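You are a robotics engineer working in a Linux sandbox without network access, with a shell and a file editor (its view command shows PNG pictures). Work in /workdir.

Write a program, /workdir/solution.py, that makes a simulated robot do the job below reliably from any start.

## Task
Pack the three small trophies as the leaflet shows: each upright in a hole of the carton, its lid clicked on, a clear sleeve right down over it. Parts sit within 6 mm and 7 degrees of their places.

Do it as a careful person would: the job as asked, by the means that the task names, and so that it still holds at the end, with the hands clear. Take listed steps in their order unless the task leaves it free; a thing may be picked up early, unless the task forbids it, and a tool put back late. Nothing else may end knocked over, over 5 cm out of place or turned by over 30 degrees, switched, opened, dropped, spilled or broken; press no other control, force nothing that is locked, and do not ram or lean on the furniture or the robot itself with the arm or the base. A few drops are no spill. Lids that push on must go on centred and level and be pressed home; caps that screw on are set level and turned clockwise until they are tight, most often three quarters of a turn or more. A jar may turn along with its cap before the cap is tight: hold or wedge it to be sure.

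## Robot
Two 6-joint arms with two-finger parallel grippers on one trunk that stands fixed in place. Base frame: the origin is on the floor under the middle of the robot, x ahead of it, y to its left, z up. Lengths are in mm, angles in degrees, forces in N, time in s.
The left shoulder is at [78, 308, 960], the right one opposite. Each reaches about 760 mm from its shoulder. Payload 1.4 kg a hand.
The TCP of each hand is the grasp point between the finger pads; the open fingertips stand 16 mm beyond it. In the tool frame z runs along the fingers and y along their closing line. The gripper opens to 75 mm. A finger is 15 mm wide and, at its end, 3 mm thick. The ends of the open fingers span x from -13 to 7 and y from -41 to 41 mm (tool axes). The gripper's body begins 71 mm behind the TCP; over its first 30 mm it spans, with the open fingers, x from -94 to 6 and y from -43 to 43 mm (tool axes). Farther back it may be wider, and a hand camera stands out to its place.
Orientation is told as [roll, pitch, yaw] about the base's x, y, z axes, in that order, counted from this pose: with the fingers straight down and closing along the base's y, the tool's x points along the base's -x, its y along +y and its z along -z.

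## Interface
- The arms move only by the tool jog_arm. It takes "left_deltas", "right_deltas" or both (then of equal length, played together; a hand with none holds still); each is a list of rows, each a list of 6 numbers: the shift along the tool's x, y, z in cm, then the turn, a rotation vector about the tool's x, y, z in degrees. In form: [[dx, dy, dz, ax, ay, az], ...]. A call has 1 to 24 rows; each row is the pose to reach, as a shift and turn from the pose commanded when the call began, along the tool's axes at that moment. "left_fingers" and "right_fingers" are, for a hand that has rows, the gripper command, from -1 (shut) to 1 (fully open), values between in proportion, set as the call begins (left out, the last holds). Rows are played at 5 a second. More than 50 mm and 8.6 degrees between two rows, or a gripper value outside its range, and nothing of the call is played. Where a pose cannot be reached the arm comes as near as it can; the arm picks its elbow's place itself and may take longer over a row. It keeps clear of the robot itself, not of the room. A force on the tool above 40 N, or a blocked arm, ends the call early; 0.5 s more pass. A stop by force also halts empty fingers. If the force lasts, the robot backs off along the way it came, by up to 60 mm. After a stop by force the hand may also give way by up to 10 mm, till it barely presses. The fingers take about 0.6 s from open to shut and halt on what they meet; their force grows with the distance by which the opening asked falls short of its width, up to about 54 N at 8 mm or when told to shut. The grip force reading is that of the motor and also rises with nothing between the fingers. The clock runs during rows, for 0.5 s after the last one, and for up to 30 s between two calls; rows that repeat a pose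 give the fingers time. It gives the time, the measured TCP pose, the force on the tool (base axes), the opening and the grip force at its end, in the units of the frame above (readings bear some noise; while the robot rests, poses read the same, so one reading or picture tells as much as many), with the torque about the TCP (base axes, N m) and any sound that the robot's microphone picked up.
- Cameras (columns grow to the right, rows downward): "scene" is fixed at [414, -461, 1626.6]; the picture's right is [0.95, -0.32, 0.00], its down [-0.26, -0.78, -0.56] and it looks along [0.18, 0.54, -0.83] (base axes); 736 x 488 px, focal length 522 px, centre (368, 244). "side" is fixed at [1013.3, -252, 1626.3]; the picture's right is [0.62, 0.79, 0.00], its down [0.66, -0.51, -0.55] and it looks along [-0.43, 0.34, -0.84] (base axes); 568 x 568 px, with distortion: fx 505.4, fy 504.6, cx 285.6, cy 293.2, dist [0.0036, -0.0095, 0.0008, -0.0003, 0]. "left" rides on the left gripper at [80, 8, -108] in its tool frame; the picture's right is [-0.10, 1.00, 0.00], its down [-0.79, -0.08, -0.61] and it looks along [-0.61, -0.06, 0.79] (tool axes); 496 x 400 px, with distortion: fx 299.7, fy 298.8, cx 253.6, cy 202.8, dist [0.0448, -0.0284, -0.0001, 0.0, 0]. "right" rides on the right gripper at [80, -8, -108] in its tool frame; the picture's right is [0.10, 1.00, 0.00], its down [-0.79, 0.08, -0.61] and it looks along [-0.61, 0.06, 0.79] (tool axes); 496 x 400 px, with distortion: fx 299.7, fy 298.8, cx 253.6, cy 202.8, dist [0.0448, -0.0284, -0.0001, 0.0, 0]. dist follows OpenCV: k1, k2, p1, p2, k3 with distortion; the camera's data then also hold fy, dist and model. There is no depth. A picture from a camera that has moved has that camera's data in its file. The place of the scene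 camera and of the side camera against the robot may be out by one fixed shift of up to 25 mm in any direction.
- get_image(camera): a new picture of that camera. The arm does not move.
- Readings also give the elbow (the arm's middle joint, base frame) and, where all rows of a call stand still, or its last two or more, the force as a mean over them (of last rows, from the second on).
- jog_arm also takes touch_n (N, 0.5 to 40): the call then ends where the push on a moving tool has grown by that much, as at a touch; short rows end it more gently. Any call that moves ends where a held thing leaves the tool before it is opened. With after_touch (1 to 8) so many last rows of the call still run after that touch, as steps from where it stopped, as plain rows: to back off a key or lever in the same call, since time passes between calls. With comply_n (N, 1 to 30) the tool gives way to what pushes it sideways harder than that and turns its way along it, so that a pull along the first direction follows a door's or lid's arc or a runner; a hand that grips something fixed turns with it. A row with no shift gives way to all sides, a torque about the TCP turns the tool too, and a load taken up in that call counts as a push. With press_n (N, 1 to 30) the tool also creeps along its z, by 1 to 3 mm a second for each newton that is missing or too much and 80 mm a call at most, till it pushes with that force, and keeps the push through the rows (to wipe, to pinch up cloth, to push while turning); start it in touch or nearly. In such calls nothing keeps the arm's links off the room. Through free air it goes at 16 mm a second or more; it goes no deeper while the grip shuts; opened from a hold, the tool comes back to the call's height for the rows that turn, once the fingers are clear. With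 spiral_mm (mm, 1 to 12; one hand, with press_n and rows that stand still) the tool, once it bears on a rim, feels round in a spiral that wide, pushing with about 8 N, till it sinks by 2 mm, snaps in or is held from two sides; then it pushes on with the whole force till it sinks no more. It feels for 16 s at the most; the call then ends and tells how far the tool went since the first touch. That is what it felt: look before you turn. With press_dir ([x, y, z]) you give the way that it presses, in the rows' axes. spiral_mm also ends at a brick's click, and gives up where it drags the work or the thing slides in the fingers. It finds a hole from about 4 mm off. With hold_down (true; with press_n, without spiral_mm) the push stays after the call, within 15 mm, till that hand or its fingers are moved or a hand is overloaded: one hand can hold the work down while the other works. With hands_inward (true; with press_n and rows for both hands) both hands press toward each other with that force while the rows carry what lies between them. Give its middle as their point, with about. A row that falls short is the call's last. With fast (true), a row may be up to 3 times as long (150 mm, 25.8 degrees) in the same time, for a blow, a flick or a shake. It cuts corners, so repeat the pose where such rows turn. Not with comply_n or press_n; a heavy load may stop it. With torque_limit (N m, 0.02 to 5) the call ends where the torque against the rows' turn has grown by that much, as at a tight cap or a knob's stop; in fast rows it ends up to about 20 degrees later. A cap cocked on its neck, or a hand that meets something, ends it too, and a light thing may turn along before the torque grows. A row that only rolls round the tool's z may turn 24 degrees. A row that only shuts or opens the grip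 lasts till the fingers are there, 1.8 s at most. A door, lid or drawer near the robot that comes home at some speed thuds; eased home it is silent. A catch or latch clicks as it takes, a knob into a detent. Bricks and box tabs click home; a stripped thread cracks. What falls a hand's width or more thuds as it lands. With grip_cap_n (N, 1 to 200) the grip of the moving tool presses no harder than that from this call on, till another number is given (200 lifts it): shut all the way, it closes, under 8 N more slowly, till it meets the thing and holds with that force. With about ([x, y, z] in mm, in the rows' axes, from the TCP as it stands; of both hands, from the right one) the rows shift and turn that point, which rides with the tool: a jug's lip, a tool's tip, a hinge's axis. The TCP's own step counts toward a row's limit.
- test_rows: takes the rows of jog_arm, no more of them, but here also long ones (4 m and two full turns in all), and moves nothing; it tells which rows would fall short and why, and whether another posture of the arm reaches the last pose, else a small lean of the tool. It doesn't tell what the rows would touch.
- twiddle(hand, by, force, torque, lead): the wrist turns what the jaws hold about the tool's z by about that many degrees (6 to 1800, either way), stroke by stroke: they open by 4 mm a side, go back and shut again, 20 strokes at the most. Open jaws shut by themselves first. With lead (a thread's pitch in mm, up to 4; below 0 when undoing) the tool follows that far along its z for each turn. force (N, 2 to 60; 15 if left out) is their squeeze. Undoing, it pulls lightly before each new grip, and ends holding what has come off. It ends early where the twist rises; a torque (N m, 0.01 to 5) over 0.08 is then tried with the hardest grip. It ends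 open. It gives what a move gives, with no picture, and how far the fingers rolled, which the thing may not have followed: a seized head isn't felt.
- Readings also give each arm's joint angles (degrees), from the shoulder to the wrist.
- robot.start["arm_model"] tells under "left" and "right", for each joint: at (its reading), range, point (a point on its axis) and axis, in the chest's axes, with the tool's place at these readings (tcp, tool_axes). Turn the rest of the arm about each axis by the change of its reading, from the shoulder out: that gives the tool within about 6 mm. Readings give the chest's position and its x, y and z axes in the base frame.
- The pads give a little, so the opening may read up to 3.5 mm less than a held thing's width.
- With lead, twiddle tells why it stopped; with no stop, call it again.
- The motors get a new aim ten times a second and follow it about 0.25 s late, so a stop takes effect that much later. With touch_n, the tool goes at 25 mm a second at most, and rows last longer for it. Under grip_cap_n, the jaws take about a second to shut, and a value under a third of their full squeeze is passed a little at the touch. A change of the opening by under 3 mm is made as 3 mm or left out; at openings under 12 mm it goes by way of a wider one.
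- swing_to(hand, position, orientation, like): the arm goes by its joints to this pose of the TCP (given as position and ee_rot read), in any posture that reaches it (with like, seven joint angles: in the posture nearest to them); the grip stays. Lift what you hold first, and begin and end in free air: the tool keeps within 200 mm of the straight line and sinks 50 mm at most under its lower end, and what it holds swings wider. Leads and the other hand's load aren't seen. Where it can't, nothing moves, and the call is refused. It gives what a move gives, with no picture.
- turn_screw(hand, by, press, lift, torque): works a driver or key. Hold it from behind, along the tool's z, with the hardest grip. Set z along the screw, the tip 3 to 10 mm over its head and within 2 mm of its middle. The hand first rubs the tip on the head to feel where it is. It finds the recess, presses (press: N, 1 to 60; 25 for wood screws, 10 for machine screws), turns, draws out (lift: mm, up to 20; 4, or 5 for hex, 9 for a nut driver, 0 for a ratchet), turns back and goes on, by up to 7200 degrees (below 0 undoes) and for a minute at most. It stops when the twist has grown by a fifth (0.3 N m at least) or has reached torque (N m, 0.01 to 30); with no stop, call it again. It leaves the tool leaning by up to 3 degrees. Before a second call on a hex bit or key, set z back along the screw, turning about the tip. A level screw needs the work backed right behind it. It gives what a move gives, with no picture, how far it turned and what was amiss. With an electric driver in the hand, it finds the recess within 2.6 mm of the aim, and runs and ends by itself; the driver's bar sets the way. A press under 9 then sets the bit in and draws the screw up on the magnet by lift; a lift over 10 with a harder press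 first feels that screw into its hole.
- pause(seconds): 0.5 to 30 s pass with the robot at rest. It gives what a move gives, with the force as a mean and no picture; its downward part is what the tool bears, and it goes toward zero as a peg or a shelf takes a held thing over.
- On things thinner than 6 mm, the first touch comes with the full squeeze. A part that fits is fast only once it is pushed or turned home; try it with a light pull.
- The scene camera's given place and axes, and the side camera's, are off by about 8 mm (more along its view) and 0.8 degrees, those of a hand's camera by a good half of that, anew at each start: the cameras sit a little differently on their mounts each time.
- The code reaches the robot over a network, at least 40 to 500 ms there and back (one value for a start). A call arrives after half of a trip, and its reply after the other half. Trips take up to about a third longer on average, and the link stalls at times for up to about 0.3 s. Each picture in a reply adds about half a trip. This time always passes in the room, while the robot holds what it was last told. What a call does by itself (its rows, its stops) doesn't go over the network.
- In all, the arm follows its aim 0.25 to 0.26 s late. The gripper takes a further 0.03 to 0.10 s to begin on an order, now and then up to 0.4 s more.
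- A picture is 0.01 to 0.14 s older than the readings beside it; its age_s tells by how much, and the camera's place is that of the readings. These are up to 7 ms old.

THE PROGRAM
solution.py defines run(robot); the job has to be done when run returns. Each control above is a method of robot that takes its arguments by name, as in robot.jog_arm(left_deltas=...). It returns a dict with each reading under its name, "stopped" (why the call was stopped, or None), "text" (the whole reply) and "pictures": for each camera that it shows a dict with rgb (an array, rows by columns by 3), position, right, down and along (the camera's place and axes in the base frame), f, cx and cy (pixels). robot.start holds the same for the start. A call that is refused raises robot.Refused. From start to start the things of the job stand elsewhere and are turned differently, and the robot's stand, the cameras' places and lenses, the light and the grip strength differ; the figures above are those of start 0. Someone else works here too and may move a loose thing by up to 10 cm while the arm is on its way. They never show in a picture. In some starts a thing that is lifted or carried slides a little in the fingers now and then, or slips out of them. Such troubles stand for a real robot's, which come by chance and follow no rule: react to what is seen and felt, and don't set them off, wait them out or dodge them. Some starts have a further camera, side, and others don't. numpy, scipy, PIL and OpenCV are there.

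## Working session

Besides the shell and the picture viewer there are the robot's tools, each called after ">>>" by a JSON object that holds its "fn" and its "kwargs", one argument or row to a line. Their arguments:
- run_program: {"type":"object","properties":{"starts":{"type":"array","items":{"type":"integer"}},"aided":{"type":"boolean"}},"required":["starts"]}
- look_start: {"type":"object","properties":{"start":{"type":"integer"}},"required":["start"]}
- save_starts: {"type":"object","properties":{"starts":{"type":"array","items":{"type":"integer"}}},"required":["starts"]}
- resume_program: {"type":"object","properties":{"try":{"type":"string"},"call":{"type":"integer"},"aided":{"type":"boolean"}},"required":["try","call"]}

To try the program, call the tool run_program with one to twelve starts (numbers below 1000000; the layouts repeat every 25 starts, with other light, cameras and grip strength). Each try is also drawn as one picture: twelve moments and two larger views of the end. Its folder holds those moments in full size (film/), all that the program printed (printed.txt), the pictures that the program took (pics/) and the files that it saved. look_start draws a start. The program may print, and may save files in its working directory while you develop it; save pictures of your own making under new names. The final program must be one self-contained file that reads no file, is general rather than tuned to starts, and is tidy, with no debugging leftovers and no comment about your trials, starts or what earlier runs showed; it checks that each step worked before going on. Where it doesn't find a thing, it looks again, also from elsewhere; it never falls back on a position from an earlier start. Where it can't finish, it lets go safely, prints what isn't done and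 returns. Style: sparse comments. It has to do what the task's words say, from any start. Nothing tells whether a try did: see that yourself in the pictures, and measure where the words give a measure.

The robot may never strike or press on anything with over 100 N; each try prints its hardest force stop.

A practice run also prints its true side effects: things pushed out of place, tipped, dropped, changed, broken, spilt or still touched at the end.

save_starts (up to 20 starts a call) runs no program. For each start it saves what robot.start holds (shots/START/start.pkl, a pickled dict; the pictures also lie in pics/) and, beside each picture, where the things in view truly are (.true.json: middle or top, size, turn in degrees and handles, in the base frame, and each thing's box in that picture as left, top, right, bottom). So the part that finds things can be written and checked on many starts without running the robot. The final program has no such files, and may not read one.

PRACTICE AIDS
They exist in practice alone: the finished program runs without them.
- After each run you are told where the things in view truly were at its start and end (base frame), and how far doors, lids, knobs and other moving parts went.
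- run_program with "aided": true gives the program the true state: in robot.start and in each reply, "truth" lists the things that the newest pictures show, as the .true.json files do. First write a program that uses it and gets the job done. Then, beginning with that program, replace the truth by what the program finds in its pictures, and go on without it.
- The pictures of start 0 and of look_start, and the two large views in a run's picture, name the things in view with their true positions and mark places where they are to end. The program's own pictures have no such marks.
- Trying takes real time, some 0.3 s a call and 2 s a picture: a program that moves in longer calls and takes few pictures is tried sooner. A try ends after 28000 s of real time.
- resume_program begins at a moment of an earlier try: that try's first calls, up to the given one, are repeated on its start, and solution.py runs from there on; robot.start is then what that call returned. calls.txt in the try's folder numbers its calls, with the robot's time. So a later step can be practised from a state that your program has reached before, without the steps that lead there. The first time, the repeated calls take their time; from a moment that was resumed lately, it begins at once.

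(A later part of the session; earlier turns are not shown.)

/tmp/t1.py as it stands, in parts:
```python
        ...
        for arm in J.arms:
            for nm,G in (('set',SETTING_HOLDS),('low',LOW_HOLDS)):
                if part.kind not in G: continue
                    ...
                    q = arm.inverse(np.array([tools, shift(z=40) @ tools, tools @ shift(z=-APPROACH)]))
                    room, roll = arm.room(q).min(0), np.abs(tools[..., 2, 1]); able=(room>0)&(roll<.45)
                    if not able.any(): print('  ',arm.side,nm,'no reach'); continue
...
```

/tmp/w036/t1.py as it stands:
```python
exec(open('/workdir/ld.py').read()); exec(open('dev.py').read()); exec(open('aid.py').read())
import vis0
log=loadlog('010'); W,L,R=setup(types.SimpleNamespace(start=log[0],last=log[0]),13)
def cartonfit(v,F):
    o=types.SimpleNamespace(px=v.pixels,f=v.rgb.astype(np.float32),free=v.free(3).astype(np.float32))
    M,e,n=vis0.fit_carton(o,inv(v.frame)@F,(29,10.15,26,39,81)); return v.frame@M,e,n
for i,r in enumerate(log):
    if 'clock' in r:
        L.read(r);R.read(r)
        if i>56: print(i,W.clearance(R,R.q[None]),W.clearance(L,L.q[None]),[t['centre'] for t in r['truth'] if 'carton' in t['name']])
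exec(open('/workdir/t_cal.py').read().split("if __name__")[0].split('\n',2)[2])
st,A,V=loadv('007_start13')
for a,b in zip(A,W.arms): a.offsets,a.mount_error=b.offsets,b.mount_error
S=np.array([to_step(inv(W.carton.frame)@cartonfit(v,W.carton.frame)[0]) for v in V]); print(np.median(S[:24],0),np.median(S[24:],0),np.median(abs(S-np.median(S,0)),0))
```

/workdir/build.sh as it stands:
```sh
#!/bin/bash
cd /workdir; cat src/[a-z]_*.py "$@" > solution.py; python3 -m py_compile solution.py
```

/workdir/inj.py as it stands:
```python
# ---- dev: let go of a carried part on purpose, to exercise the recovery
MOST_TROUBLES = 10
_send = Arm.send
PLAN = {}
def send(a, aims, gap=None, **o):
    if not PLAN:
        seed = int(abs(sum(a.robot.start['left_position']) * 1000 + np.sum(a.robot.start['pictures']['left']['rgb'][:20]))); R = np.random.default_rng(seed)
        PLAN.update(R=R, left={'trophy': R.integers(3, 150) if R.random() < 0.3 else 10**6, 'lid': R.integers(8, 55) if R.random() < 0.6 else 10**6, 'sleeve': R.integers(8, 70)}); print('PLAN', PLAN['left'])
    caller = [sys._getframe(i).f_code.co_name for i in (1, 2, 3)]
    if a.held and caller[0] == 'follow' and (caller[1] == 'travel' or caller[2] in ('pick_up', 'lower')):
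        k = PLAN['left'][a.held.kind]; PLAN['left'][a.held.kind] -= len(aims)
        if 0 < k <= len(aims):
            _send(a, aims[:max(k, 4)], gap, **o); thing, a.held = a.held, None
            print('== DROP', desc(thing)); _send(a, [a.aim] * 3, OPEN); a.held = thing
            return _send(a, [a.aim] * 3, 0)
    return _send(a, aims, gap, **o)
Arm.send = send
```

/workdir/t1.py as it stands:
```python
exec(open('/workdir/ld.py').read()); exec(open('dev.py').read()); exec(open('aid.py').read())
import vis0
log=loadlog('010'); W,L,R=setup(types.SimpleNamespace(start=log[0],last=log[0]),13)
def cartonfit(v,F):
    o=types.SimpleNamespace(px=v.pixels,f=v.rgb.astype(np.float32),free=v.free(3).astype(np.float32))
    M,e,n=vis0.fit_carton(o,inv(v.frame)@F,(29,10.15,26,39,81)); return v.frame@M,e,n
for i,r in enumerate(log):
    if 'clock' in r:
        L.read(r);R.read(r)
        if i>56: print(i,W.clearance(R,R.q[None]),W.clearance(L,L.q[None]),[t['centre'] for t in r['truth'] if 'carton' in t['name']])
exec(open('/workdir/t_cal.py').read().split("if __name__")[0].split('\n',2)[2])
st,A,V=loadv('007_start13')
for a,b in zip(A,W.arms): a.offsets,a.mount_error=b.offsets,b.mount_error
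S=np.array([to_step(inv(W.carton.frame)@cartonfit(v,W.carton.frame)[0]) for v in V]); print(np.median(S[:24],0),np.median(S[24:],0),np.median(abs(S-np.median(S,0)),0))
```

```bash
cd /workdir && cat src/c_calib.py; ls runs/040_start300; cat runs/040_start300/printed.txt | head
```

```text
# ---------------------------------------------------------------- pictures and calibration

def camera_frame(picture):
    axes = np.array([picture["right"], picture["down"], picture["along"]]).T
    return pose(Rotation.from_matrix(axes).as_matrix(), picture["position"])


def sample(image, pixels, how=cv2.INTER_LINEAR):
    if pixels.size == 0:
        return np.zeros(pixels.shape[:-1] + image.shape[2:])
    flat = np.nan_to_num(pixels).reshape(-1, pixels.shape[-2], 2).astype(np.float32)
    return cv2.remap(image, flat, None, how).reshape(pixels.shape[:-1] + image.shape[2:])


def ramp(value, low, high):
    return np.clip((value - low) / (high - low), 0, 1)


GREEN, GOLD, BLUE, BROWN, CLEAR, EDGE = range(6)


class View:
    """An undistorted picture of a hand camera, with the state of both arms as it was taken."""

    def __init__(self, picture, arm, other):
        self.lens = np.array([[picture["f"], 0, picture["cx"] - 0.5], [0, picture.get("fy", picture["f"]), picture["cy"] - 0.5], [0, 0, 1]])
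        raw = np.ascontiguousarray(picture["rgb"], np.uint8)
        self.rgb, self.covered = (cv2.undistort(a, self.lens, np.array(picture.get("dist", np.zeros(5)))) for a in (raw, np.ones_like(raw[..., 0])))
        arm.note(camera_frame(picture) @ inv(arm.nominal_mount))
        self.arm, self.bent, self.gap = arm, arm.bent, arm.gap
        self.other_state = other, other.bent, other.gap
        self.spots = self.cached = None

    @property
    def frame(self):
        return self.arm.forward(self.arm.true_angles(self.bent)) @ self.arm.mount

    @property
    def doubt(self):
        """How far the camera may be from where it is reckoned."""
        return 0.85 + 6 * (1 - self.arm.trim_angles(self.bent)[1][0])

    @property
    def other(self):
        arm, bent, gap = self.other_state
        return arm, arm.true_angles(bent), gap

    def imagined(self, q, gap):
        """A stand-in for the view from another posture, good for telling what would be in sight."""
        view, other = copy.copy(self), self.other_state[0]
        view.bent, view.gap, view.other_state = self.arm.bent_for(q), gap, (other, other.bent, other.gap)
        view.cached = None, None, view.free(2).astype(np.float32)
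        return view

    def pixels(self, seen):
        return (seen @ self.lens.T)[..., :2] / np.maximum(seen[..., 2:], 1e-3)

    def project(self, points):
        return self.pixels(place(inv(self.frame), points))

    def rays(self, pixels):
        return unit(vec(pixels[..., 0], pixels[..., 1], 1) @ inv(self.lens).T @ self.frame[:3, :3].T)

    def on_plane(self, pixels, height):
        eye, rays = self.frame[:3, 3], self.rays(pixels)
        return eye + rays * (height - eye[2]) / np.minimum(rays[..., 2:], -1e-3)

    def free(self, margin):
        """Mask of the pixels that the camera's own hand leaves free."""
        mask = np.zeros(self.rgb.shape[:2], np.uint8)
        mask[1:-1, 1:-1] = 1
        blocks = [vec(*grid([-94, 7], [-62, 62], [-64, -90]))]
        for s, i in itertools.product((-1, 1), range(len(FINGER_Z) - 1)):
            blocks.append(np.vstack([vec([7, 7, -FINGER_BACK[k]], s * (self.gap / 2 + np.array([0, FINGER_THICK[k], 0])), FINGER_Z[k])
                                     for k in (i, i + 1)]))
        for block in blocks:
            corners = self.pixels(place(inv(self.arm.mount), block))
            cv2.fillConvexPoly(mask, cv2.convexHull(corners.round().astype(np.int32)), 0)
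        mask[1:] = np.minimum.accumulate(mask[1:], 0)
        return cv2.erode(mask * self.covered, np.ones((2 * margin + 1,) * 2, np.uint8))

    def layers(self):
        """The smoothed picture, how well each pixel matches each colour, and the free mask."""
        if self.cached is None:
            smooth, free = cv2.GaussianBlur(self.rgb.astype(np.float32), (0, 0), 0.7), self.free(2)
            top = smooth.max(2)
            grey = (top - smooth.min(2) < 0.3 * top) & (top > 60) & (top < 240) & (free > 0)
            cast = np.median(smooth[grey] / smooth[grey].mean(1, keepdims=True), 0) if grey.sum() > 2000 else 1
            r, g, b = np.moveaxis(smooth / cast, -1, 0)
            warm = (np.minimum(r, g) - b) / (top + 15)
            colours = [ramp((g - r - 0.1 * b) / (g + 12), 0.1, 0.3),
                       np.maximum(ramp(warm, 0.2, 0.38) * ramp(r / (g + 1), 0.85, 0.97), ramp(r, 235, 250) * ramp(warm, 0.03, 0.12)),
                       ramp((b - np.maximum(r, g)) / (b + 12), 0.12, 0.35),
                       ramp((r - b) / (r + 12), 0.1, 0.3),
                       cv2.GaussianBlur(np.clip(8 * (b - r) / (b + r + 20), -2, 2), (0, 0), 1)]
            self.cached = smooth, np.dstack(colours).astype(np.float16), free.astype(np.float32)
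        return self.cached

    def colour(self, which):
        return self.layers()[1][..., which].astype(np.float32)

    def edges(self):
        """For each pixel a complex number: how clear an edge is there, and twice the heading of its level normal."""
        green = self.layers()[0][..., 1]
        (rows, columns), (down, right) = np.indices(green.shape), np.gradient(green)
        normal = vec(right, down, -right * columns - down * rows) @ (self.lens @ self.frame[:3, :3].T @ [1, 1j, 0])
        steep = right ** 2 + down ** 2
        return steep / (steep + (1 + 0.01 * green) ** 2) * normal ** 2 / (np.abs(normal) ** 2 + 1e-9)

    def features(self):
        if self.spots is None:
            sift = cv2.SIFT_create(900, contrastThreshold=0.012, enable_precise_upscale=True)
            points, marks = sift.detectAndCompute(cv2.cvtColor(self.rgb, cv2.COLOR_RGB2GRAY), self.free(8))
            keep = [i for i, p in enumerate(points) if p.size < 9]
            self.spots = np.array([points[i].pt for i in keep]).reshape(-1, 2)
            self.marks = np.sqrt(marks[keep] / marks[keep].sum(1, keepdims=True)) if keep else np.zeros((0, 128))
        return self.spots, self.marks


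class Calibration:
    """Finds joint offsets and camera mounts that make the hand cameras' pictures agree with each other."""

    SPREAD = np.tile([1.7, 1, 1, 5, 5, 5, 6, 6, 10, 0.6, 0.6, 0.6, 5, 8, 5, 0.2, 0.2, 0.5], 2)
    STRAY = np.array([0.5, 0.5, 0.5, 0.08, 0.08, 0.08])
    # The outer edge of a finger as its camera sees it: height along the tool's z, thickness.
    FINGER_EDGE = np.array([[12, 2.3], [-13, 6.9], [-44, 20.1], [-54, 23.45]])

    def __init__(self, arms):
        self.arms, self.views, self.matches, self.finger_edges = arms, [], [], {}

    def add(self, view):
        spots, marks = view.features()
        if len(spots) < 10:
            return
        starts = np.cumsum([0] + [len(v.spots) for v in self.views])
        rays, eye, mine = view.rays(spots), view.frame[:3, 3], np.arange(len(spots))
        for start, earlier in zip(starts, self.views):
            base = eye - earlier.frame[:3, 3]
            likeness = marks @ earlier.marks.T
            theirs = likeness.argmax(1)
            best, good = likeness[mine, theirs], likeness.argmax(0)[theirs] == mine
            likeness[mine, theirs] = 0
            good &= 1 - best < 0.55 * (1 - likeness.max(1))
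            good &= np.abs((unit(np.cross(base, rays)) * earlier.rays(earlier.spots[theirs])).sum(1)) < 0.2
            if good.sum() >= 6 and norm(base) > 15:
                self.matches.append(np.c_[starts[-1] + mine[good], start + theirs[good]])
        self.views.append(view)

    def measure_fingers(self, arm, views):
        """Places the camera on its hand by the open fingers, which stand out in the mean of many pictures."""
        mean = cv2.GaussianBlur(np.mean([v.rgb.max(2) for v in views], 0).astype(np.float32), (0, 0), 0.7)
        edge = np.vstack([np.linspace(a, b, 12)[1:-1] for a, b in zip(self.FINGER_EDGE, self.FINGER_EDGE[1:])])
        slope = np.repeat(np.diff(self.FINGER_EDGE, axis=0), 10, 0)
        half, pixels = views[0].gap / 2, views[0].pixels
        points = np.vstack([vec(7, s * (half + edge[:, 1]), edge[:, 0]) for s in (-1, 1)] + [vec(7, [-half - 0.5, half + 0.5] * 3, 13.8)])
        tangents = unit(np.vstack([vec(0, slope[:, 1], s * slope[:, 0]) for s in (-1, 1)] + [vec(0, np.ones(6), 0)]))

        def outline(error):
            to_camera = inv(arm.nominal_mount @ from_step(error))
            at = pixels(place(to_camera, points))
            return at, unit(pixels(place(to_camera, points + tangents)) - at)[..., ::-1] * [1, -1]

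        errors = vec(*grid(np.arange(-14, 14.1, 1), np.arange(-14, 14.1, 1), np.arange(-24, 24.1, 2)), 0, 0, 0)
        at, normals = outline(errors)
        error = errors[np.tanh((sample(mean, at + 3 * normals) - sample(mean, at - 3 * normals)) / 40).sum(1).argmax()]
        for reach in (5, 2.5):
            at, normals = outline(error)
            steps = np.arange(-reach, reach + 0.01, 0.1)
            lines = at[:, None] + normals[:, None] * steps[:, None]
            rise = sample(mean, lines + normals[:, None], cv2.INTER_CUBIC) - sample(mean, lines - normals[:, None], cv2.INTER_CUBIC)
            found = at + normals * steps[rise.argmax(1), None]

            def misses(error, found=found, normals=normals):
                return ((outline(error)[0] - found) * normals).sum(-1)

            for _ in range(4):
                miss = misses(error)
                slopes = (misses(error + 1e-3 * np.eye(6)[:3]) - miss).T * 1e3
                weights = 1 / (1 + (3 * miss / reach) ** 2)
                error = error - np.r_[np.linalg.solve(slopes.T * weights @ slopes, slopes.T * weights @ miss), 0, 0, 0]
        if np.median(np.abs(misses(error))) < 0.8:
            arm.mount_error, self.finger_edges[arm] = error, misses

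    def reckoned(self, errors):
        frames = np.zeros((len(self.views), 4, 4))
        for arm, own in zip(self.arms, errors.reshape(2, -1)):
            arm.correct(own)
            its = [i for i, view in enumerate(self.views) if view.arm is arm]
            frames[its] = arm.forward(arm.true_angles(np.reshape([self.views[i].bent for i in its], (-1, 6)))) @ arm.mount
        return frames

    def disagreement(self, cameras, gate):
        """Curvature and slope, by steps of the cameras, of the squared misses of the matches that pass the gate."""
        matches = np.vstack(self.matches)
        owner = np.repeat(np.arange(len(self.views)), [len(v.spots) for v in self.views])
        seen = np.vstack([(v.spots - v.lens[:2, 2]) / np.diag(v.lens)[:2] for v in self.views])
        rays, eyes = unit(np.einsum("nij,nj->ni", cameras[owner, :3, :3], vec(*seen.T, 1))), cameras[owner, :3, 3]
        first, second = (np.cross(eyes[matches[:, 0]] - eyes[matches[:, 1]], rays[m]) for m in matches.T)
        good = matches[300 * np.abs((first * rays[matches[:, 1]]).sum(1)) < gate * np.sqrt((first ** 2 + second ** 2).sum(1))]
        if len(good) < 30:
            raise Trouble("the hand cameras' pictures do not agree")
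        if gate > 4:
            used, track = good.ravel(), np.repeat(np.arange(len(good)), 2)
        else:
            labels = connected_components(sparse.coo_matrix((np.ones(len(good)), good.T), (len(seen),) * 2), directed=False)[1]
            used = np.unique(good)
            track = np.unique(labels[used], return_inverse=True)[1]
        owner, seen, rays, eyes, rows = owner[used], seen[used], rays[used], eyes[used], np.arange(len(used) + 1)
        gather, to_camera = sparse.csc_matrix((np.ones(len(used)), track, rows)), cameras[owner, :3, :3].transpose(0, 2, 1)

        def per_track(blocks):
            return (gather @ blocks.reshape(len(used), -1)).reshape(-1, *blocks.shape[1:])

        across, pull = np.eye(3) - rays[:, :, None] * rays[:, None, :], np.ones((len(used), 1, 1))
        for _ in range(4):
            points = np.linalg.solve(per_track(across * pull) + 1e-9 * np.eye(3), per_track(across @ eyes[..., None] * pull))
            local = np.einsum("nij,nj->ni", to_camera, points[track, :, 0] - eyes)
            miss = 300 * (local[:, :2] / local[:, 2:] - seen)
            trust = (local[:, 2] > 80) * (local[:, 2] < 4000) / (1 + (miss ** 2).sum(1) / (gate / 3) ** 2)
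            pull = (trust * (300 / np.maximum(local[:, 2], 80)) ** 2 + 1e-9)[:, None, None]
        slopes = (300 * np.sqrt(trust) / local[:, 2])[:, None, None] * (np.eye(3)[:2] - (local[:, :2] / local[:, 2:])[..., None] * UP)
        by_camera, by_point = np.concatenate([-slopes, np.radians(np.cross(slopes, local[:, None]))], -1), slopes @ to_camera
        whiten = inv(np.linalg.cholesky(per_track(by_point.transpose(0, 2, 1) @ by_point) + 1e-9 * np.eye(3))).transpose(0, 2, 1)
        system = sparse.hstack([sparse.bsr_matrix((by_camera, owner, rows), (2 * len(used), 6 * len(cameras))), (miss * np.sqrt(trust)[:, None]).reshape(-1, 1)])
        absorbed = sparse.bsr_matrix((by_point @ whiten[track], track, rows)).T @ system
        return (system.T @ system - absorbed.T @ absorbed).toarray()[:-1] / (gate / 2) ** 2

    def solve(self, new_views, gates):
        """Bundle adjustment; `gates` are the shrinking pixel errors up to which a match counts.

        Besides the arms' errors, each view has a small one of its own.
        """
        for view in new_views:
            self.add(view)
        if not self.matches:
            raise Trouble("the hand cameras' pictures have nothing in common")
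        x = np.concatenate([np.r_[arm.offsets, arm.mount_error, arm.trim_error] for arm in self.arms] + [np.zeros(6 * len(self.views))])
        errors, strays = np.split(x, [len(self.SPREAD)])
        for gate in gates:
            varied = np.array([self.reckoned(errors + e) for e in 1e-3 * np.eye(len(errors))])
            cameras = self.reckoned(errors)
            chain = np.c_[to_step((inv(cameras) @ varied).reshape(-1, 4, 4)).reshape(len(errors), -1).T * 1e3, np.eye(len(strays))]
            spread = np.concatenate([self.SPREAD] + [self.STRAY * np.repeat([view.doubt, 1], 3) for view in self.views])
            system = chain.T @ self.disagreement(cameras @ from_step(strays.reshape(-1, 6)), gate)
            curvature, slope = system[:, :-1] @ chain + np.diag(spread ** -2), system[:, -1] + x / spread ** 2
            for arm, misses in self.finger_edges.items():
                own = 18 * self.arms.index(arm) + np.arange(6, 12)
                miss = misses(x[own])
                slopes = (misses(x[own] + 1e-3 * np.eye(6)) - miss) * 1e3
                curvature[np.ix_(own, own)] += slopes / (1 + miss ** 2) @ slopes.T
                slope[own] += slopes / (1 + miss ** 2) @ miss
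            x -= np.linalg.solve(curvature, slope)
        self.reckoned(errors)


calls.txt
film
film.png
log.pkl
log.txt
pics
printed.txt
snaps.pkl
solution.py
All three trophies are packed.
```

```bash
cd /workdir && sed -i "s/R.random() < 0.3/R.random() < 0.0/; s/R.random() < 0.6/R.random() < 0.0/; s/'sleeve': R.integers(8, 70)/'sleeve': R.integers(8, 130)/" inj.py && sed -i "s/(caller\[1\] == 'travel' or caller\[2\] in ('pick_up', 'lower'))/caller[1] == 'travel'/; s/R.integers(8, 130)/R.integers(4, 45)/" inj.py && grep -n "caller\[1\]\|PLAN.update" inj.py | cut -c1-260; grep -A1 "== set_in" runs/040_start303/log.txt | grep "#" | cut -c1-30; ./build.sh dev.py dbg.py inj.py
```

```text
8:        PLAN.update(R=R, left={'trophy': R.integers(3, 150) if R.random() < 0.0 else 10**6, 'lid': R.integers(8, 55) if R.random() < 0.0 else 10**6, 'sleeve': R.integers(4, 45)}); print('PLAN', PLAN['left'])
10:    if a.held and caller[0] == 'follow' and caller[1] == 'travel':
  #71 t=170.4 l 24  p [500.2, 
  #126 t=249.0 r 21  p [484.4,
  #177 t=329.6 r 15  p [491.4,
  #216 t=385.6 r 12  p [487.2,
  #259 t=439.1 r 12  p [481.1,
  #302 t=496.9 r 18  p [496.3,
  #348 t=551.8 r 16  p [478.9,
  #404 t=616.1 r 21  p [493.9,
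  #472 t=688.0 r 18  p [487.5,
```

>>> {"fn": "run_program", "kwargs": {
  "starts": [306,308,309,311,316,318,319,327],
  "aided": true
}}

```text
start 306: the program ran to its end; ended at 923 s after 616 calls; force stops 0; side effects: none; picture: runs/041_start306/film.png
truly, at the start (base frame, mm): three-cell carton middle [558.0, -16.0, 766.0], turned -88.0 degrees; small trophy middle [608.0, 368.0, 776.0], turned 178.0 degrees; clear sleeve middle [566.0, -304.0, 831.0], turned -85.0 degrees; small trophy middle [620.0, 288.0, 776.0], turned 15.0 degrees; clear sleeve middle [668.0, -295.0, 831.0], turned -85.0 degrees; small trophy middle [626.0, 206.0, 776.0], turned -165.0 degrees; clear sleeve middle [769.0, -286.0, 831.0], turned -85.0 degrees; small lid middle [570.0, -211.0, 770.0], turned -85.0 degrees; small lid middle [660.0, -203.0, 770.0], turned -85.0 degrees; small lid middle [750.0, -196.0, 770.0], turned -85.0 degrees; champion plate middle [500.0, 523.0, 782.0], turned -88.0 degrees; slotted block middle [500.0, 523.0, 761.0], turned -88.0 degrees; two-handled cup middle [600.0, 517.0, 783.0], turned -88.0 degrees; knobbed lid middle [520.0, 644.0, 766.0], turned -88.0 degrees; small crate middle [618.0, 287.0, 777.0], turned -84.0 degrees; sleeve tray middle [664.0, -255.0, 753.0], turned -85.0 degrees
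truly, at the end (base frame, mm): three-cell carton middle [558.0, -16.0, 766.0], turned -89.0 degrees; small trophy middle [555.0, -97.0, 825.0], turned 167.0 degrees; clear sleeve middle [560.0, -99.0, 853.0], turned -65.0 degrees; small trophy middle [556.0, 69.0, 825.0], turned 88.0 degrees; clear sleeve middle [557.0, 65.0, 853.0], turned -36.0 degrees; small trophy middle [562.0, -14.0, 825.0], turned 32.0 degrees; clear sleeve middle [557.0, -15.0, 853.0], turned -77.0 degrees; small lid middle [558.0, -16.0, 912.0], turned -53.0 degrees; small lid middle [556.0, 65.0, 912.0], turned -50.0 degrees; small lid middle [559.0, -98.0, 912.0], turned -63.0 degrees; champion plate middle [500.0, 523.0, 782.0], turned -88.0 degrees; slotted block middle [500.0, 523.0, 761.0], turned -88.0 degrees; small crate middle [619.0, 287.0, 777.0], turned -84.0 degrees; two-handled cup middle [600.0, 517.0, 783.0], turned -88.0 degrees; folded yellow t-shirt middle [654.0, -503.0, 799.0], turned -88.0 degrees
Trying again: a sleeve slipped from the right hand.
All three trophies are packed.

start 308: the program ran to its end; ended at 1450 s after 684 calls; force stops 0; side effects: none; picture: runs/041_start308/film.png
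truly, at the start (base frame, mm): three-cell carton middle [550.0, -56.0, 767.0], turned -90.0 degrees; small trophy middle [594.0, 325.0, 777.0], turned 165.0 degrees; clear sleeve middle [538.0, -333.0, 832.0], turned -90.0 degrees; small trophy middle [587.0, 245.0, 777.0], turned 2.0 degrees; clear sleeve middle [640.0, -333.0, 832.0], turned -90.0 degrees; small trophy middle [575.0, 164.0, 777.0], turned -178.0 degrees; clear sleeve middle [742.0, -333.0, 832.0], turned -90.0 degrees; small lid middle [550.0, -241.0, 771.0], turned -90.0 degrees; small lid middle [640.0, -241.0, 771.0], turned -90.0 degrees; small lid middle [730.0, -241.0, 771.0], turned -90.0 degrees; sleeve tray middle [640.0, -293.0, 754.0], turned -90.0 degrees; folded yellow t-shirt middle [601.0, -547.0, 800.0], turned -90.0 degrees; folded yellow t-shirt middle [609.0, -541.0, 779.0], turned -89.0 degrees; small crate middle [586.0, 245.0, 778.0], turned -96.0 degrees; folded yellow t-shirt middle [601.0, -550.0, 758.0], turned -91.0 degrees
truly, at the end (base frame, mm): three-cell carton middle [549.0, -56.0, 767.0], turned -91.0 degrees; small trophy middle [544.0, -135.0, 826.0], turned 151.0 degrees; clear sleeve middle [547.0, -137.0, 854.0], turned -68.0 degrees; small trophy middle [551.0, 29.0, 826.0], turned 82.0 degrees; clear sleeve middle [551.0, 26.0, 854.0], turned -58.0 degrees; small trophy middle [546.0, -52.0, 826.0], turned 135.0 degrees; clear sleeve middle [756.0, 83.0, 784.0], turned -71.0 degrees; small lid middle [548.0, -137.0, 914.0], turned -61.0 degrees; small lid middle [549.0, -55.0, 914.0], turned -60.0 degrees; small lid middle [550.0, 25.0, 914.0], turned -52.0 degrees; champion plate middle [483.0, 483.0, 783.0], turned -90.0 degrees; slotted block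 middle [483.0, 483.0, 762.0], turned -90.0 degrees; two-handled cup middle [583.0, 474.0, 784.0], turned -90.0 degrees; small crate middle [586.0, 245.0, 778.0], turned -96.0 degrees; folded yellow t-shirt middle [601.0, -547.0, 800.0], turned -90.0 degrees; knobbed lid middle [508.0, 603.0, 767.0], turned -90.0 degrees
Trying again: a sleeve slipped from the right hand.
Trying again: a sleeve is nowhere to be seen.
Trying again: no sleeve can be reached.
Trying again: no sleeve can be reached.
Trying again: no sleeve can be reached.
Trying again: no sleeve can be reached.
Trying again: no sleeve can be reached.
Giving up: too much went wrong.
Not done: sleeve in cell 2.

start 309: the program ran to its end; ended at 1080 s after 646 calls; force stops 0; side effects: none; picture: runs/041_start309/film.png
truly, at the start (base frame, mm): three-cell carton middle [449.0, 336.0, 761.0], turned -71.0 degrees; small trophy middle [188.0, 627.0, 771.0], turned -150.0 degrees; clear sleeve middle [585.0, 61.0, 826.0], turned -45.0 degrees; small trophy middle [241.0, 565.0, 771.0], turned 47.0 degrees; clear sleeve middle [657.0, 133.0, 826.0], turned -45.0 degrees; small trophy middle [290.0, 500.0, 771.0], turned -133.0 degrees; clear sleeve middle [729.0, 205.0, 826.0], turned -45.0 degrees; small lid middle [528.0, 134.0, 765.0], turned -45.0 degrees; small lid middle [592.0, 198.0, 765.0], turned -45.0 degrees; small lid middle [655.0, 262.0, 765.0], turned -45.0 degrees; small crate middle [240.0, 564.0, 772.0], turned -51.0 degrees; two-handled cup middle [68.0, 713.0, 778.0], turned -46.0 degrees; champion plate middle [-10.0, 650.0, 777.0], turned -46.0 degrees; slotted block middle [-10.0, 650.0, 756.0], turned -46.0 degrees; upper deck middle [143.0, 822.0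, 779.0], turned -46.0 degrees; packing leaflet middle [504.0, 776.0, 875.0], turned -44.0 degrees
truly, at the end (base frame, mm): three-cell carton middle [448.0, 336.0, 761.0], turned -71.0 degrees; small trophy middle [444.0, 337.0, 820.0], turned 150.0 degrees; clear sleeve middle [446.0, 334.0, 848.0], turned 142.0 degrees; small trophy middle [474.0, 263.0, 820.0], turned 93.0 degrees; clear sleeve middle [477.0, 257.0, 848.0], turned -16.0 degrees; small trophy middle [419.0, 416.0, 820.0], turned 120.0 degrees; clear sleeve middle [421.0, 412.0, 848.0], turned -37.0 degrees; small lid middle [422.0, 412.0, 908.0], turned -14.0 degrees; small lid middle [447.0, 334.0, 908.0], turned 19.0 degrees; small lid middle [475.0, 258.0, 908.0], turned -16.0 degrees; small crate middle [240.0, 564.0, 772.0], turned -51.0 degrees
Trying again: a sleeve slipped from the left hand.
All three trophies are packed.

start 311: the program ran to its end; ended at 1749 s after 866 calls; force stops 0; side effects: none; picture: runs/041_start311/film.png
truly, at the start (base frame, mm): three-cell carton middle [554.0, -51.0, 767.0], turned -88.0 degrees; small trophy middle [605.0, 335.0, 777.0], turned 168.0 degrees; clear sleeve middle [480.0, -327.0, 832.0], turned -93.0 degrees; small trophy middle [603.0, 254.0, 777.0], turned 5.0 degrees; clear sleeve middle [582.0, -333.0, 832.0], turned -93.0 degrees; small trophy middle [596.0, 173.0, 777.0], turned -175.0 degrees; clear sleeve middle [684.0, -339.0, 832.0], turned -93.0 degrees; small lid middle [497.0, -236.0, 771.0], turned -93.0 degrees; small lid middle [587.0, -241.0, 771.0], turned -93.0 degrees; small lid middle [677.0, -246.0, 771.0], turned -93.0 degrees; champion plate middle [505.0, 497.0, 783.0],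 turned -92.0 degrees; slotted block middle [505.0, 497.0, 762.0], turned -92.0 degrees; two-handled cup middle [605.0, 484.0, 784.0], turned -92.0 degrees; small crate middle [601.0, 254.0, 778.0], turned -93.0 degrees; sleeve tray middle [584.0, -293.0, 754.0], turned -93.0 degrees; knobbed lid middle [534.0, 616.0, 767.0], turned -92.0 degrees
truly, at the end (base frame, mm): three-cell carton middle [554.0, -51.0, 767.0], turned -88.0 degrees; small trophy middle [552.0, -130.0, 826.0], turned 152.0 degrees; clear sleeve middle [559.0, -132.0, 854.0], turned -68.0 degrees; small trophy middle [551.0, 35.0, 826.0], turned 85.0 degrees; clear sleeve middle [715.0, 51.0, 795.0], turned -41.0 degrees; small trophy middle [554.0, -55.0, 826.0], turned -85.0 degrees; clear sleeve middle [552.0, 33.0, 854.0], turned -84.0 degrees; small lid middle [557.0, -132.0, 914.0], turned -68.0 degrees; small lid middle [551.0, 31.0, 914.0], turned -58.0 degrees; small lid middle [553.0, -51.0, 914.0], turned -42.0 degrees; champion plate middle [505.0, 497.0, 783.0], turned -92.0 degrees; slotted block middle [505.0, 497.0, 762.0], turned -92.0 degrees; folded yellow t-shirt middle [590.0, -537.0, 800.0], turned -92.0 degrees; sleeve tray middle [584.0, -293.0, 754.0], turned -93.0 degrees; two-handled cup middle [605.0, 484.0, 784.0], turned -92.0 degrees; small crate middle [601.0, 254.0, 778.0], turned -93.0 degrees
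Trying again: the right arm was held up.
Trying again: a sleeve slipped from the right hand.
Trying again: no sleeve can be reached.
Trying again: no sleeve can be reached.
Trying again: no sleeve can be reached.
Trying again: no sleeve can be reached.
Trying again: no sleeve can be reached.
Trying again: no sleeve can be reached.
Trying again: no sleeve can be reached.
Trying again: no sleeve can be reached.
Trying again: no sleeve can be reached.
Giving up: too much went wrong.
Not done: sleeve in cell 2.

start 316: the program ran to its end; ended at 943 s after 564 calls; force stops 0; side effects: none; picture: runs/041_start316/film.png
truly, at the start (base frame, mm): three-cell carton middle [516.0, 2.0, 764.0], turned -96.0 degrees; small trophy middle [554.0, 384.0, 774.0], turned 176.0 degrees; clear sleeve middle [537.0, -290.0, 829.0], turned -84.0 degrees; small trophy middle [563.0, 304.0, 774.0], turned 13.0 degrees; clear sleeve middle [639.0, -279.0, 829.0], turned -84.0 degrees; small trophy middle [566.0, 222.0, 774.0], turned -167.0 degrees; clear sleeve middle [740.0, -268.0, 829.0], turned -84.0 degrees; small lid middle [539.0, -197.0, 768.0], turned -84.0 degrees; small lid middle [629.0, -187.0, 768.0], turned -84.0 degrees; small lid middle [718.0, -177.0, 768.0], turned -84.0 degrees; champion plate middle [445.0, 541.0, 780.0], turned -85.0 degrees; slotted block middle [445.0, 541.0, 759.0], turned -85.0 degrees; two-handled cup middle [545.0, 540.0, 781.0], turned -85.0 degrees; small crate middle [561.0, 304.0, 775.0], turned -85.0 degrees; knobbed lid middle [459.0, 662.0, 764.0], turned -85.0 degrees; sleeve tray middle [634.0, -239.0, 751.0], turned -84.0 degrees
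truly, at the end (base frame, mm): three-cell carton middle [515.0, 2.0, 764.0], turned -96.0 degrees; small trophy middle [502.0, -79.0, 823.0], turned 175.0 degrees; clear sleeve middle [504.0, -80.0, 851.0], turned -59.0 degrees; small trophy middle [523.0, 87.0, 823.0], turned 87.0 degrees; clear sleeve middle [512.0, 1.0, 851.0], turned -56.0 degrees; small trophy middle [511.0, 1.0, 823.0], turned -172.0 degrees; clear sleeve middle [520.0, 80.0, 851.0], turned -75.0 degrees; small lid middle [506.0, -79.0, 910.0], turned -53.0 degrees; small lid middle [515.0, 1.0, 910.0], turned -54.0 degrees; small lid middle [523.0, 82.0, 910.0], turned -41.0 degrees; champion plate middle [445.0, 541.0, 780.0], turned -85.0 degrees; small crate middle [561.0, 304.0, 775.0], turned -85.0 degrees; slotted block middle [445.0, 541.0, 759.0], turned -85.0 degrees; two-handled cup middle [545.0, 540.0, 781.0], turned -85.0 degrees; folded yellow t-shirt middle [653.0, -476.0, 797.0], turned -85.0 degrees
Trying again: a sleeve slipped from the right hand.
All three trophies are packed.

start 318: the program ran to its end; ended at 1204 s after 686 calls; force stops 0; side effects: none; picture: runs/041_start318/film.png
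truly, at the start (base frame, mm): three-cell carton middle [435.0, -69.0, 753.0], turned -110.0 degrees; small trophy middle [473.0, 312.0, 763.0], turned 166.0 degrees; clear sleeve middle [368.0, -359.0, 818.0], turned -95.0 degrees; small trophy middle [468.0, 231.0, 763.0], turned 3.0 degrees; clear sleeve middle [470.0, -368.0, 818.0], turned -95.0 degrees; small trophy middle [457.0, 150.0, 763.0], turned -177.0 degrees; clear sleeve middle [571.0, -377.0, 818.0], turned -95.0 degrees; small lid middle [389.0, -268.0, 757.0], turned -95.0 degrees; small lid middle [478.0, -276.0, 757.0], turned -95.0 degrees; small lid middle [568.0, -285.0, 757.0], turned -95.0 degrees; champion plate middle [385.0, 467.0, 769.0], turned -93.0 degrees; slotted block middle [385.0, 467.0, 749.0], turned -93.0 degrees; folded yellow t-shirt middle [454.0, -568.0, 786.0], turned -92.0 degrees; sleeve tray middle [474.0, -328.0, 740.0], turned -95.0 degrees; small crate middle [466.0, 231.0, 764.0], turned -95.0 degrees; two-handled cup middle [484.0, 453.0, 770.0], turned -93.0 degrees
truly, at the end (base frame, mm): three-cell carton middle [434.0, -69.0, 753.0], turned -110.0 degrees; small trophy middle [429.0, -69.0, 813.0], turned 169.0 degrees; clear sleeve middle [432.0, -72.0, 840.0], turned 118.0 degrees; small trophy middle [463.0, 11.0, 813.0], turned 76.0 degrees; clear sleeve middle [405.0, -144.0, 840.0], turned -66.0 degrees; small trophy middle [402.0, -145.0, 813.0], turned 171.0 degrees; clear sleeve middle [459.0, 5.0, 840.0], turned -57.0 degrees; small lid middle [462.0, 6.0, 900.0], turned -36.0 degrees; small lid middle [406.0, -146.0, 900.0], turned -51.0 degrees; small lid middle [433.0, -70.0, 900.0], turned -59.0 degrees; champion plate middle [385.0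, 467.0, 769.0], turned -93.0 degrees; two-handled cup middle [484.0, 453.0, 770.0], turned -93.0 degrees; slotted block middle [385.0, 467.0, 749.0], turned -93.0 degrees; small crate middle [466.0, 231.0, 764.0], turned -95.0 degrees; sleeve tray middle [474.0, -328.0, 740.0], turned -95.0 degrees; folded yellow t-shirt middle [454.0, -568.0, 786.0], turned -92.0 degrees
Trying again: a sleeve slipped from the right hand.
All three trophies are packed.

start 319: the program ran to its end; ended at 1074 s after 650 calls; force stops 0; side effects: none; picture: runs/041_start319/film.png
truly, at the start (base frame, mm): three-cell carton middle [505.0, -22.0, 767.0], turned -91.0 degrees; small trophy middle [480.0, 355.0, 777.0], turned 171.0 degrees; clear sleeve middle [465.0, -316.0, 832.0], turned -93.0 degrees; small trophy middle [482.0, 274.0, 777.0], turned 8.0 degrees; clear sleeve middle [567.0, -320.0, 832.0], turned -93.0 degrees; small trophy middle [479.0, 192.0, 777.0], turned -172.0 degrees; clear sleeve middle [669.0, -325.0, 832.0], turned -93.0 degrees; small lid middle [482.0, -224.0, 771.0], turned -93.0 degrees; small lid middle [572.0, -229.0, 771.0], turned -93.0 degrees; small lid middle [662.0, -233.0, 771.0], turned -93.0 degrees; champion plate middle [425.0, 506.0, 783.0], turned -90.0 degrees; slotted block middle [425.0, 506.0, 762.0], turned -90.0 degrees; small crate middle [481.0, 273.0, 778.0], turned -90.0 degrees; two-handled cup middle [525.0, 496.0, 784.0], turned -90.0 degrees; sleeve tray middle [569.0, -280.0, 754.0], turned -93.0 degrees; knobbed lid middle [449.0, 626.0, 767.0], turned -90.0 degrees
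truly, at the end (base frame, mm): three-cell carton middle [503.0, -23.0, 767.0], turned -91.0 degrees; small trophy middle [496.0, -102.0, 826.0], turned 153.0 degrees; clear sleeve middle [499.0, -106.0, 854.0], turned 23.0 degrees; small trophy middle [505.0, 63.0, 826.0], turned 85.0 degrees; clear sleeve middle [505.0, 60.0, 854.0], turned -80.0 degrees; small trophy middle [498.0, -24.0, 826.0], turned -171.0 degrees; clear sleeve middle [503.0, -20.0, 854.0], turned -75.0 degrees; small lid middle [505.0, 58.0, 914.0], turned -65.0 degrees; small lid middle [503.0, -23.0, 914.0], turned -53.0 degrees; small lid middle [499.0, -105.0, 914.0], turned -52.0 degrees; champion plate middle [425.0, 506.0, 783.0], turned -90.0 degrees; small crate middle [481.0, 273.0, 778.0], turned -90.0 degrees; slotted block middle [425.0, 506.0, 762.0], turned -90.0 degrees; two-handled cup middle [525.0, 496.0, 784.0], turned -90.0 degrees; folded yellow t-shirt middle [547.0, -524.0, 800.0], turned -89.0 degrees; folded yellow t-shirt middle [555.0, -518.0, 779.0], turned -88.0 degrees
Trying again: a sleeve slipped from the right hand.
Trying again: the sleeve is not where it was.
All three trophies are packed.

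start 327: the program ran to its end; ended at 792 s after 523 calls; force stops 0; side effects: none; picture: runs/041_start327/film.png
truly, at the start (base frame, mm): three-cell carton middle [493.0, -39.0, 752.0], turned -95.0 degrees; small trophy middle [514.0, 350.0, 762.0], turned 167.0 degrees; clear sleeve middle [416.0, -325.0, 817.0], turned -91.0 degrees; small trophy middle [510.0, 269.0, 762.0], turned 4.0 degrees; clear sleeve middle [518.0, -327.0, 817.0], turned -91.0 degrees; small trophy middle [500.0, 188.0, 762.0], turned -176.0 degrees; clear sleeve middle [620.0, -329.0, 817.0], turned -91.0 degrees; small lid middle [430.0, -233.0, 756.0], turned -91.0 degrees; small lid middle [520.0, -235.0, 756.0], turned -91.0 degrees; small lid middle [610.0, -237.0, 756.0], turned -91.0 degrees; champion plate middle [413.0, 515.0, 768.0], turned -92.0 degrees; slotted block middle [413.0, 515.0, 748.0], turned -92.0 degrees; folded yellow t-shirt middle [489.0, -520.0, 785.0], turned -92.0 degrees; small crate middle [508.0, 269.0, 763.0], turned -95.0 degrees; folded yellow t-shirt middle [497.0, -514.0, 764.0], turned -91.0 degrees; two-handled cup middle [513.0, 501.0, 769.0], turned -92.0 degrees
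truly, at the end (base frame, mm): three-cell carton middle [492.0, -40.0, 752.0], turned -95.0 degrees; small trophy middle [481.0, -118.0, 812.0], turned 136.0 degrees; clear sleeve middle [484.0, -123.0, 839.0], turned -64.0 degrees; small trophy middle [500.0, 45.0, 812.0], turned 82.0 degrees; clear sleeve middle [497.0, 41.0, 839.0], turned -74.0 degrees; small trophy middle [487.0, -40.0, 812.0], turned 170.0 degrees; clear sleeve middle [489.0, -42.0, 839.0], turned -22.0 degrees; small lid middle [484.0, -121.0, 899.0], turned -15.0 degrees; small lid middle [499.0, 41.0, 899.0], turned -39.0 degrees; small lid middle [491.0, -42.0, 899.0], turned -48.0 degrees; champion plate middle [413.0, 515.0, 768.0], turned -92.0 degrees; folded yellow t-shirt middle [489.0, -520.0, 785.0], turned -92.0 degrees; small crate middle [508.0, 269.0, 763.0], turned -95.0 degrees; folded yellow t-shirt middle [497.0, -514.0, 764.0], turned -91.0 degrees; slotted block middle [413.0, 515.0, 748.0], turned -92.0 degrees; two-handled cup middle [513.0, 501.0, 769.0], turned -92.0 degrees
Trying again: a sleeve slipped from the right hand.
All three trophies are packed.
```

```bash
cd /workdir && export OMP_NUM_THREADS=1 && ls runs/041_start308/film | tail -4; python3 - <<'E'
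import cv2,glob,numpy as np
ims=[]
for r in ('041_start308','041_start311'):
    fs=sorted(glob.glob(f'/workdir/runs/{r}/film/*'))
    ims.append(np.hstack([cv2.resize(cv2.imread(f),(800,560)) for f in fs[-2:]]))
cv2.imwrite('/tmp/o.png',np.vstack(ims))
E
sed -i "s/(('set',SETTING_HOLDS),('low',LOW_HOLDS))/(('set',SETTING_HOLDS),('low',LOW_HOLDS),('high',HIGH_HOLDS))/; s/roll<.45/roll<.8/" /tmp/t1.py; python3 /tmp/t1.py 041_start308 041_start311; grep -B6 "held up" runs/041_start311/log.txt | sed 's/  */ /g' | cut -c1-260;  grep -B12 "not where" runs/041_start319/log.txt | sed 's/  */ /g' | cut -c1-200
```

```text
08_824s.png
09_1054s.png
10_1281s.png
11_1450s.png
041_start308 sleeve [107. 259.  29.] [ 0.42 -0.91  0.02]
   left set 274 best clear -11.6
   left set no reach
   left high 4 best clear -11.2
   left high no reach
   right set 212 best clear -33.1
   right set no reach
   right high no reach
   right high no reach
041_start311 sleeve [125. 159.  58.] [ 0.89 -0.44 -0.14]
   left set 41 best clear -23.8
   left set 8 best clear -10.3
   left high 67 best clear -9.1
   left high 40 best clear -6.3
   right set 203 best clear -11.4
   right set no reach
   right high 4 best clear -33.3
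   right high no reach
 # settle 1 [-0.1 0.8 -2. ] -> [ 1.1 0.6 -0.1]
 #238 t=457.9 r 4 p [677.5, -242.1, 814.0] F [-2.9, 0.7, 3.2] gap 34.8 0.1 
 #239 t=458.9 r 1 p [679.7, -243.5, 814.7] F [-0.4, 0.2, 5.2] gap 34.8 0.0 
 #240 t=459.9 r 1 p [680.9, -244.0, 815.6] F [6.5, 2.6, 7.2] gap 34.8 0.1 
 # settle 2 [ 6.2 3.9 12.2] -> [ 9.7 2.1 13.4]
 #241 t=461.2 r 3 p [683.7, -243.2, 821.1] F [-4.2, 0.3, 0.5] gap 34.8 0.1 
Trying again: the right arm was held up.
 sleeve [ 568.9 -320.6 749.9] ax[ 0. -0.01 1. ] m0.34 n678 e5.0
 sleeve [ 670.2 -326.1 750.6] ax[-0. 0. 1.] m0.35 n622 e4.9
 sleeve [ 506.3 -112. 880.9] ax[ 0.04 -0.56 0.82] m0.26 n547 e2.6
 cal [ 0. -0.21 -0.23 -0.32 1.51 -0.88] [ 4.6 2.63 4.24 -0.07 0.18 -0.37] [-0.22 2.05 -0.54 -0.06 -0.04 -0.18]
 cal [ 0. -0.47 -0.21 2.43 0.83 -1.04] [-1.51 -2.32 -4.63 -0.27 -0.25 0.17] [ 0.34 -1.98 0.44 0.07 0.04 0.15]
== advance sleeve #432 t=753.9
== grasp right sleeve [ 506.3 -112. 880.9] ax[ 0.04 -0.56 0.82] m0.26 n547 e2.6 h143 tilt 55 q [ 14.82 17.48 84.27 47.41 106.45 66.17]
 #433 t=786.7 r 11 {'right_fingers': 1.0} p [471.4, -158.1, 1031.9] F [0.2, -0.3, 1.4] gap 74.9 0.1 
 #434 pic right
 #435 t=788.8 r 6 {'right_fingers': 1.0} p [465.7, -174.2, 1073.5] F [-6.6, -2.0, -4.5] gap 74.9 0.0 
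 #436 pic right
 track#436 sleeve [ 506.3 -112. 880.9] ax[ 0.04 -0.56 0.82] m0.08 n136 e-0.8 moved [0. 0. 0.] 0.0deg 0.1s
Trying again: the sleeve is not where it was.
```

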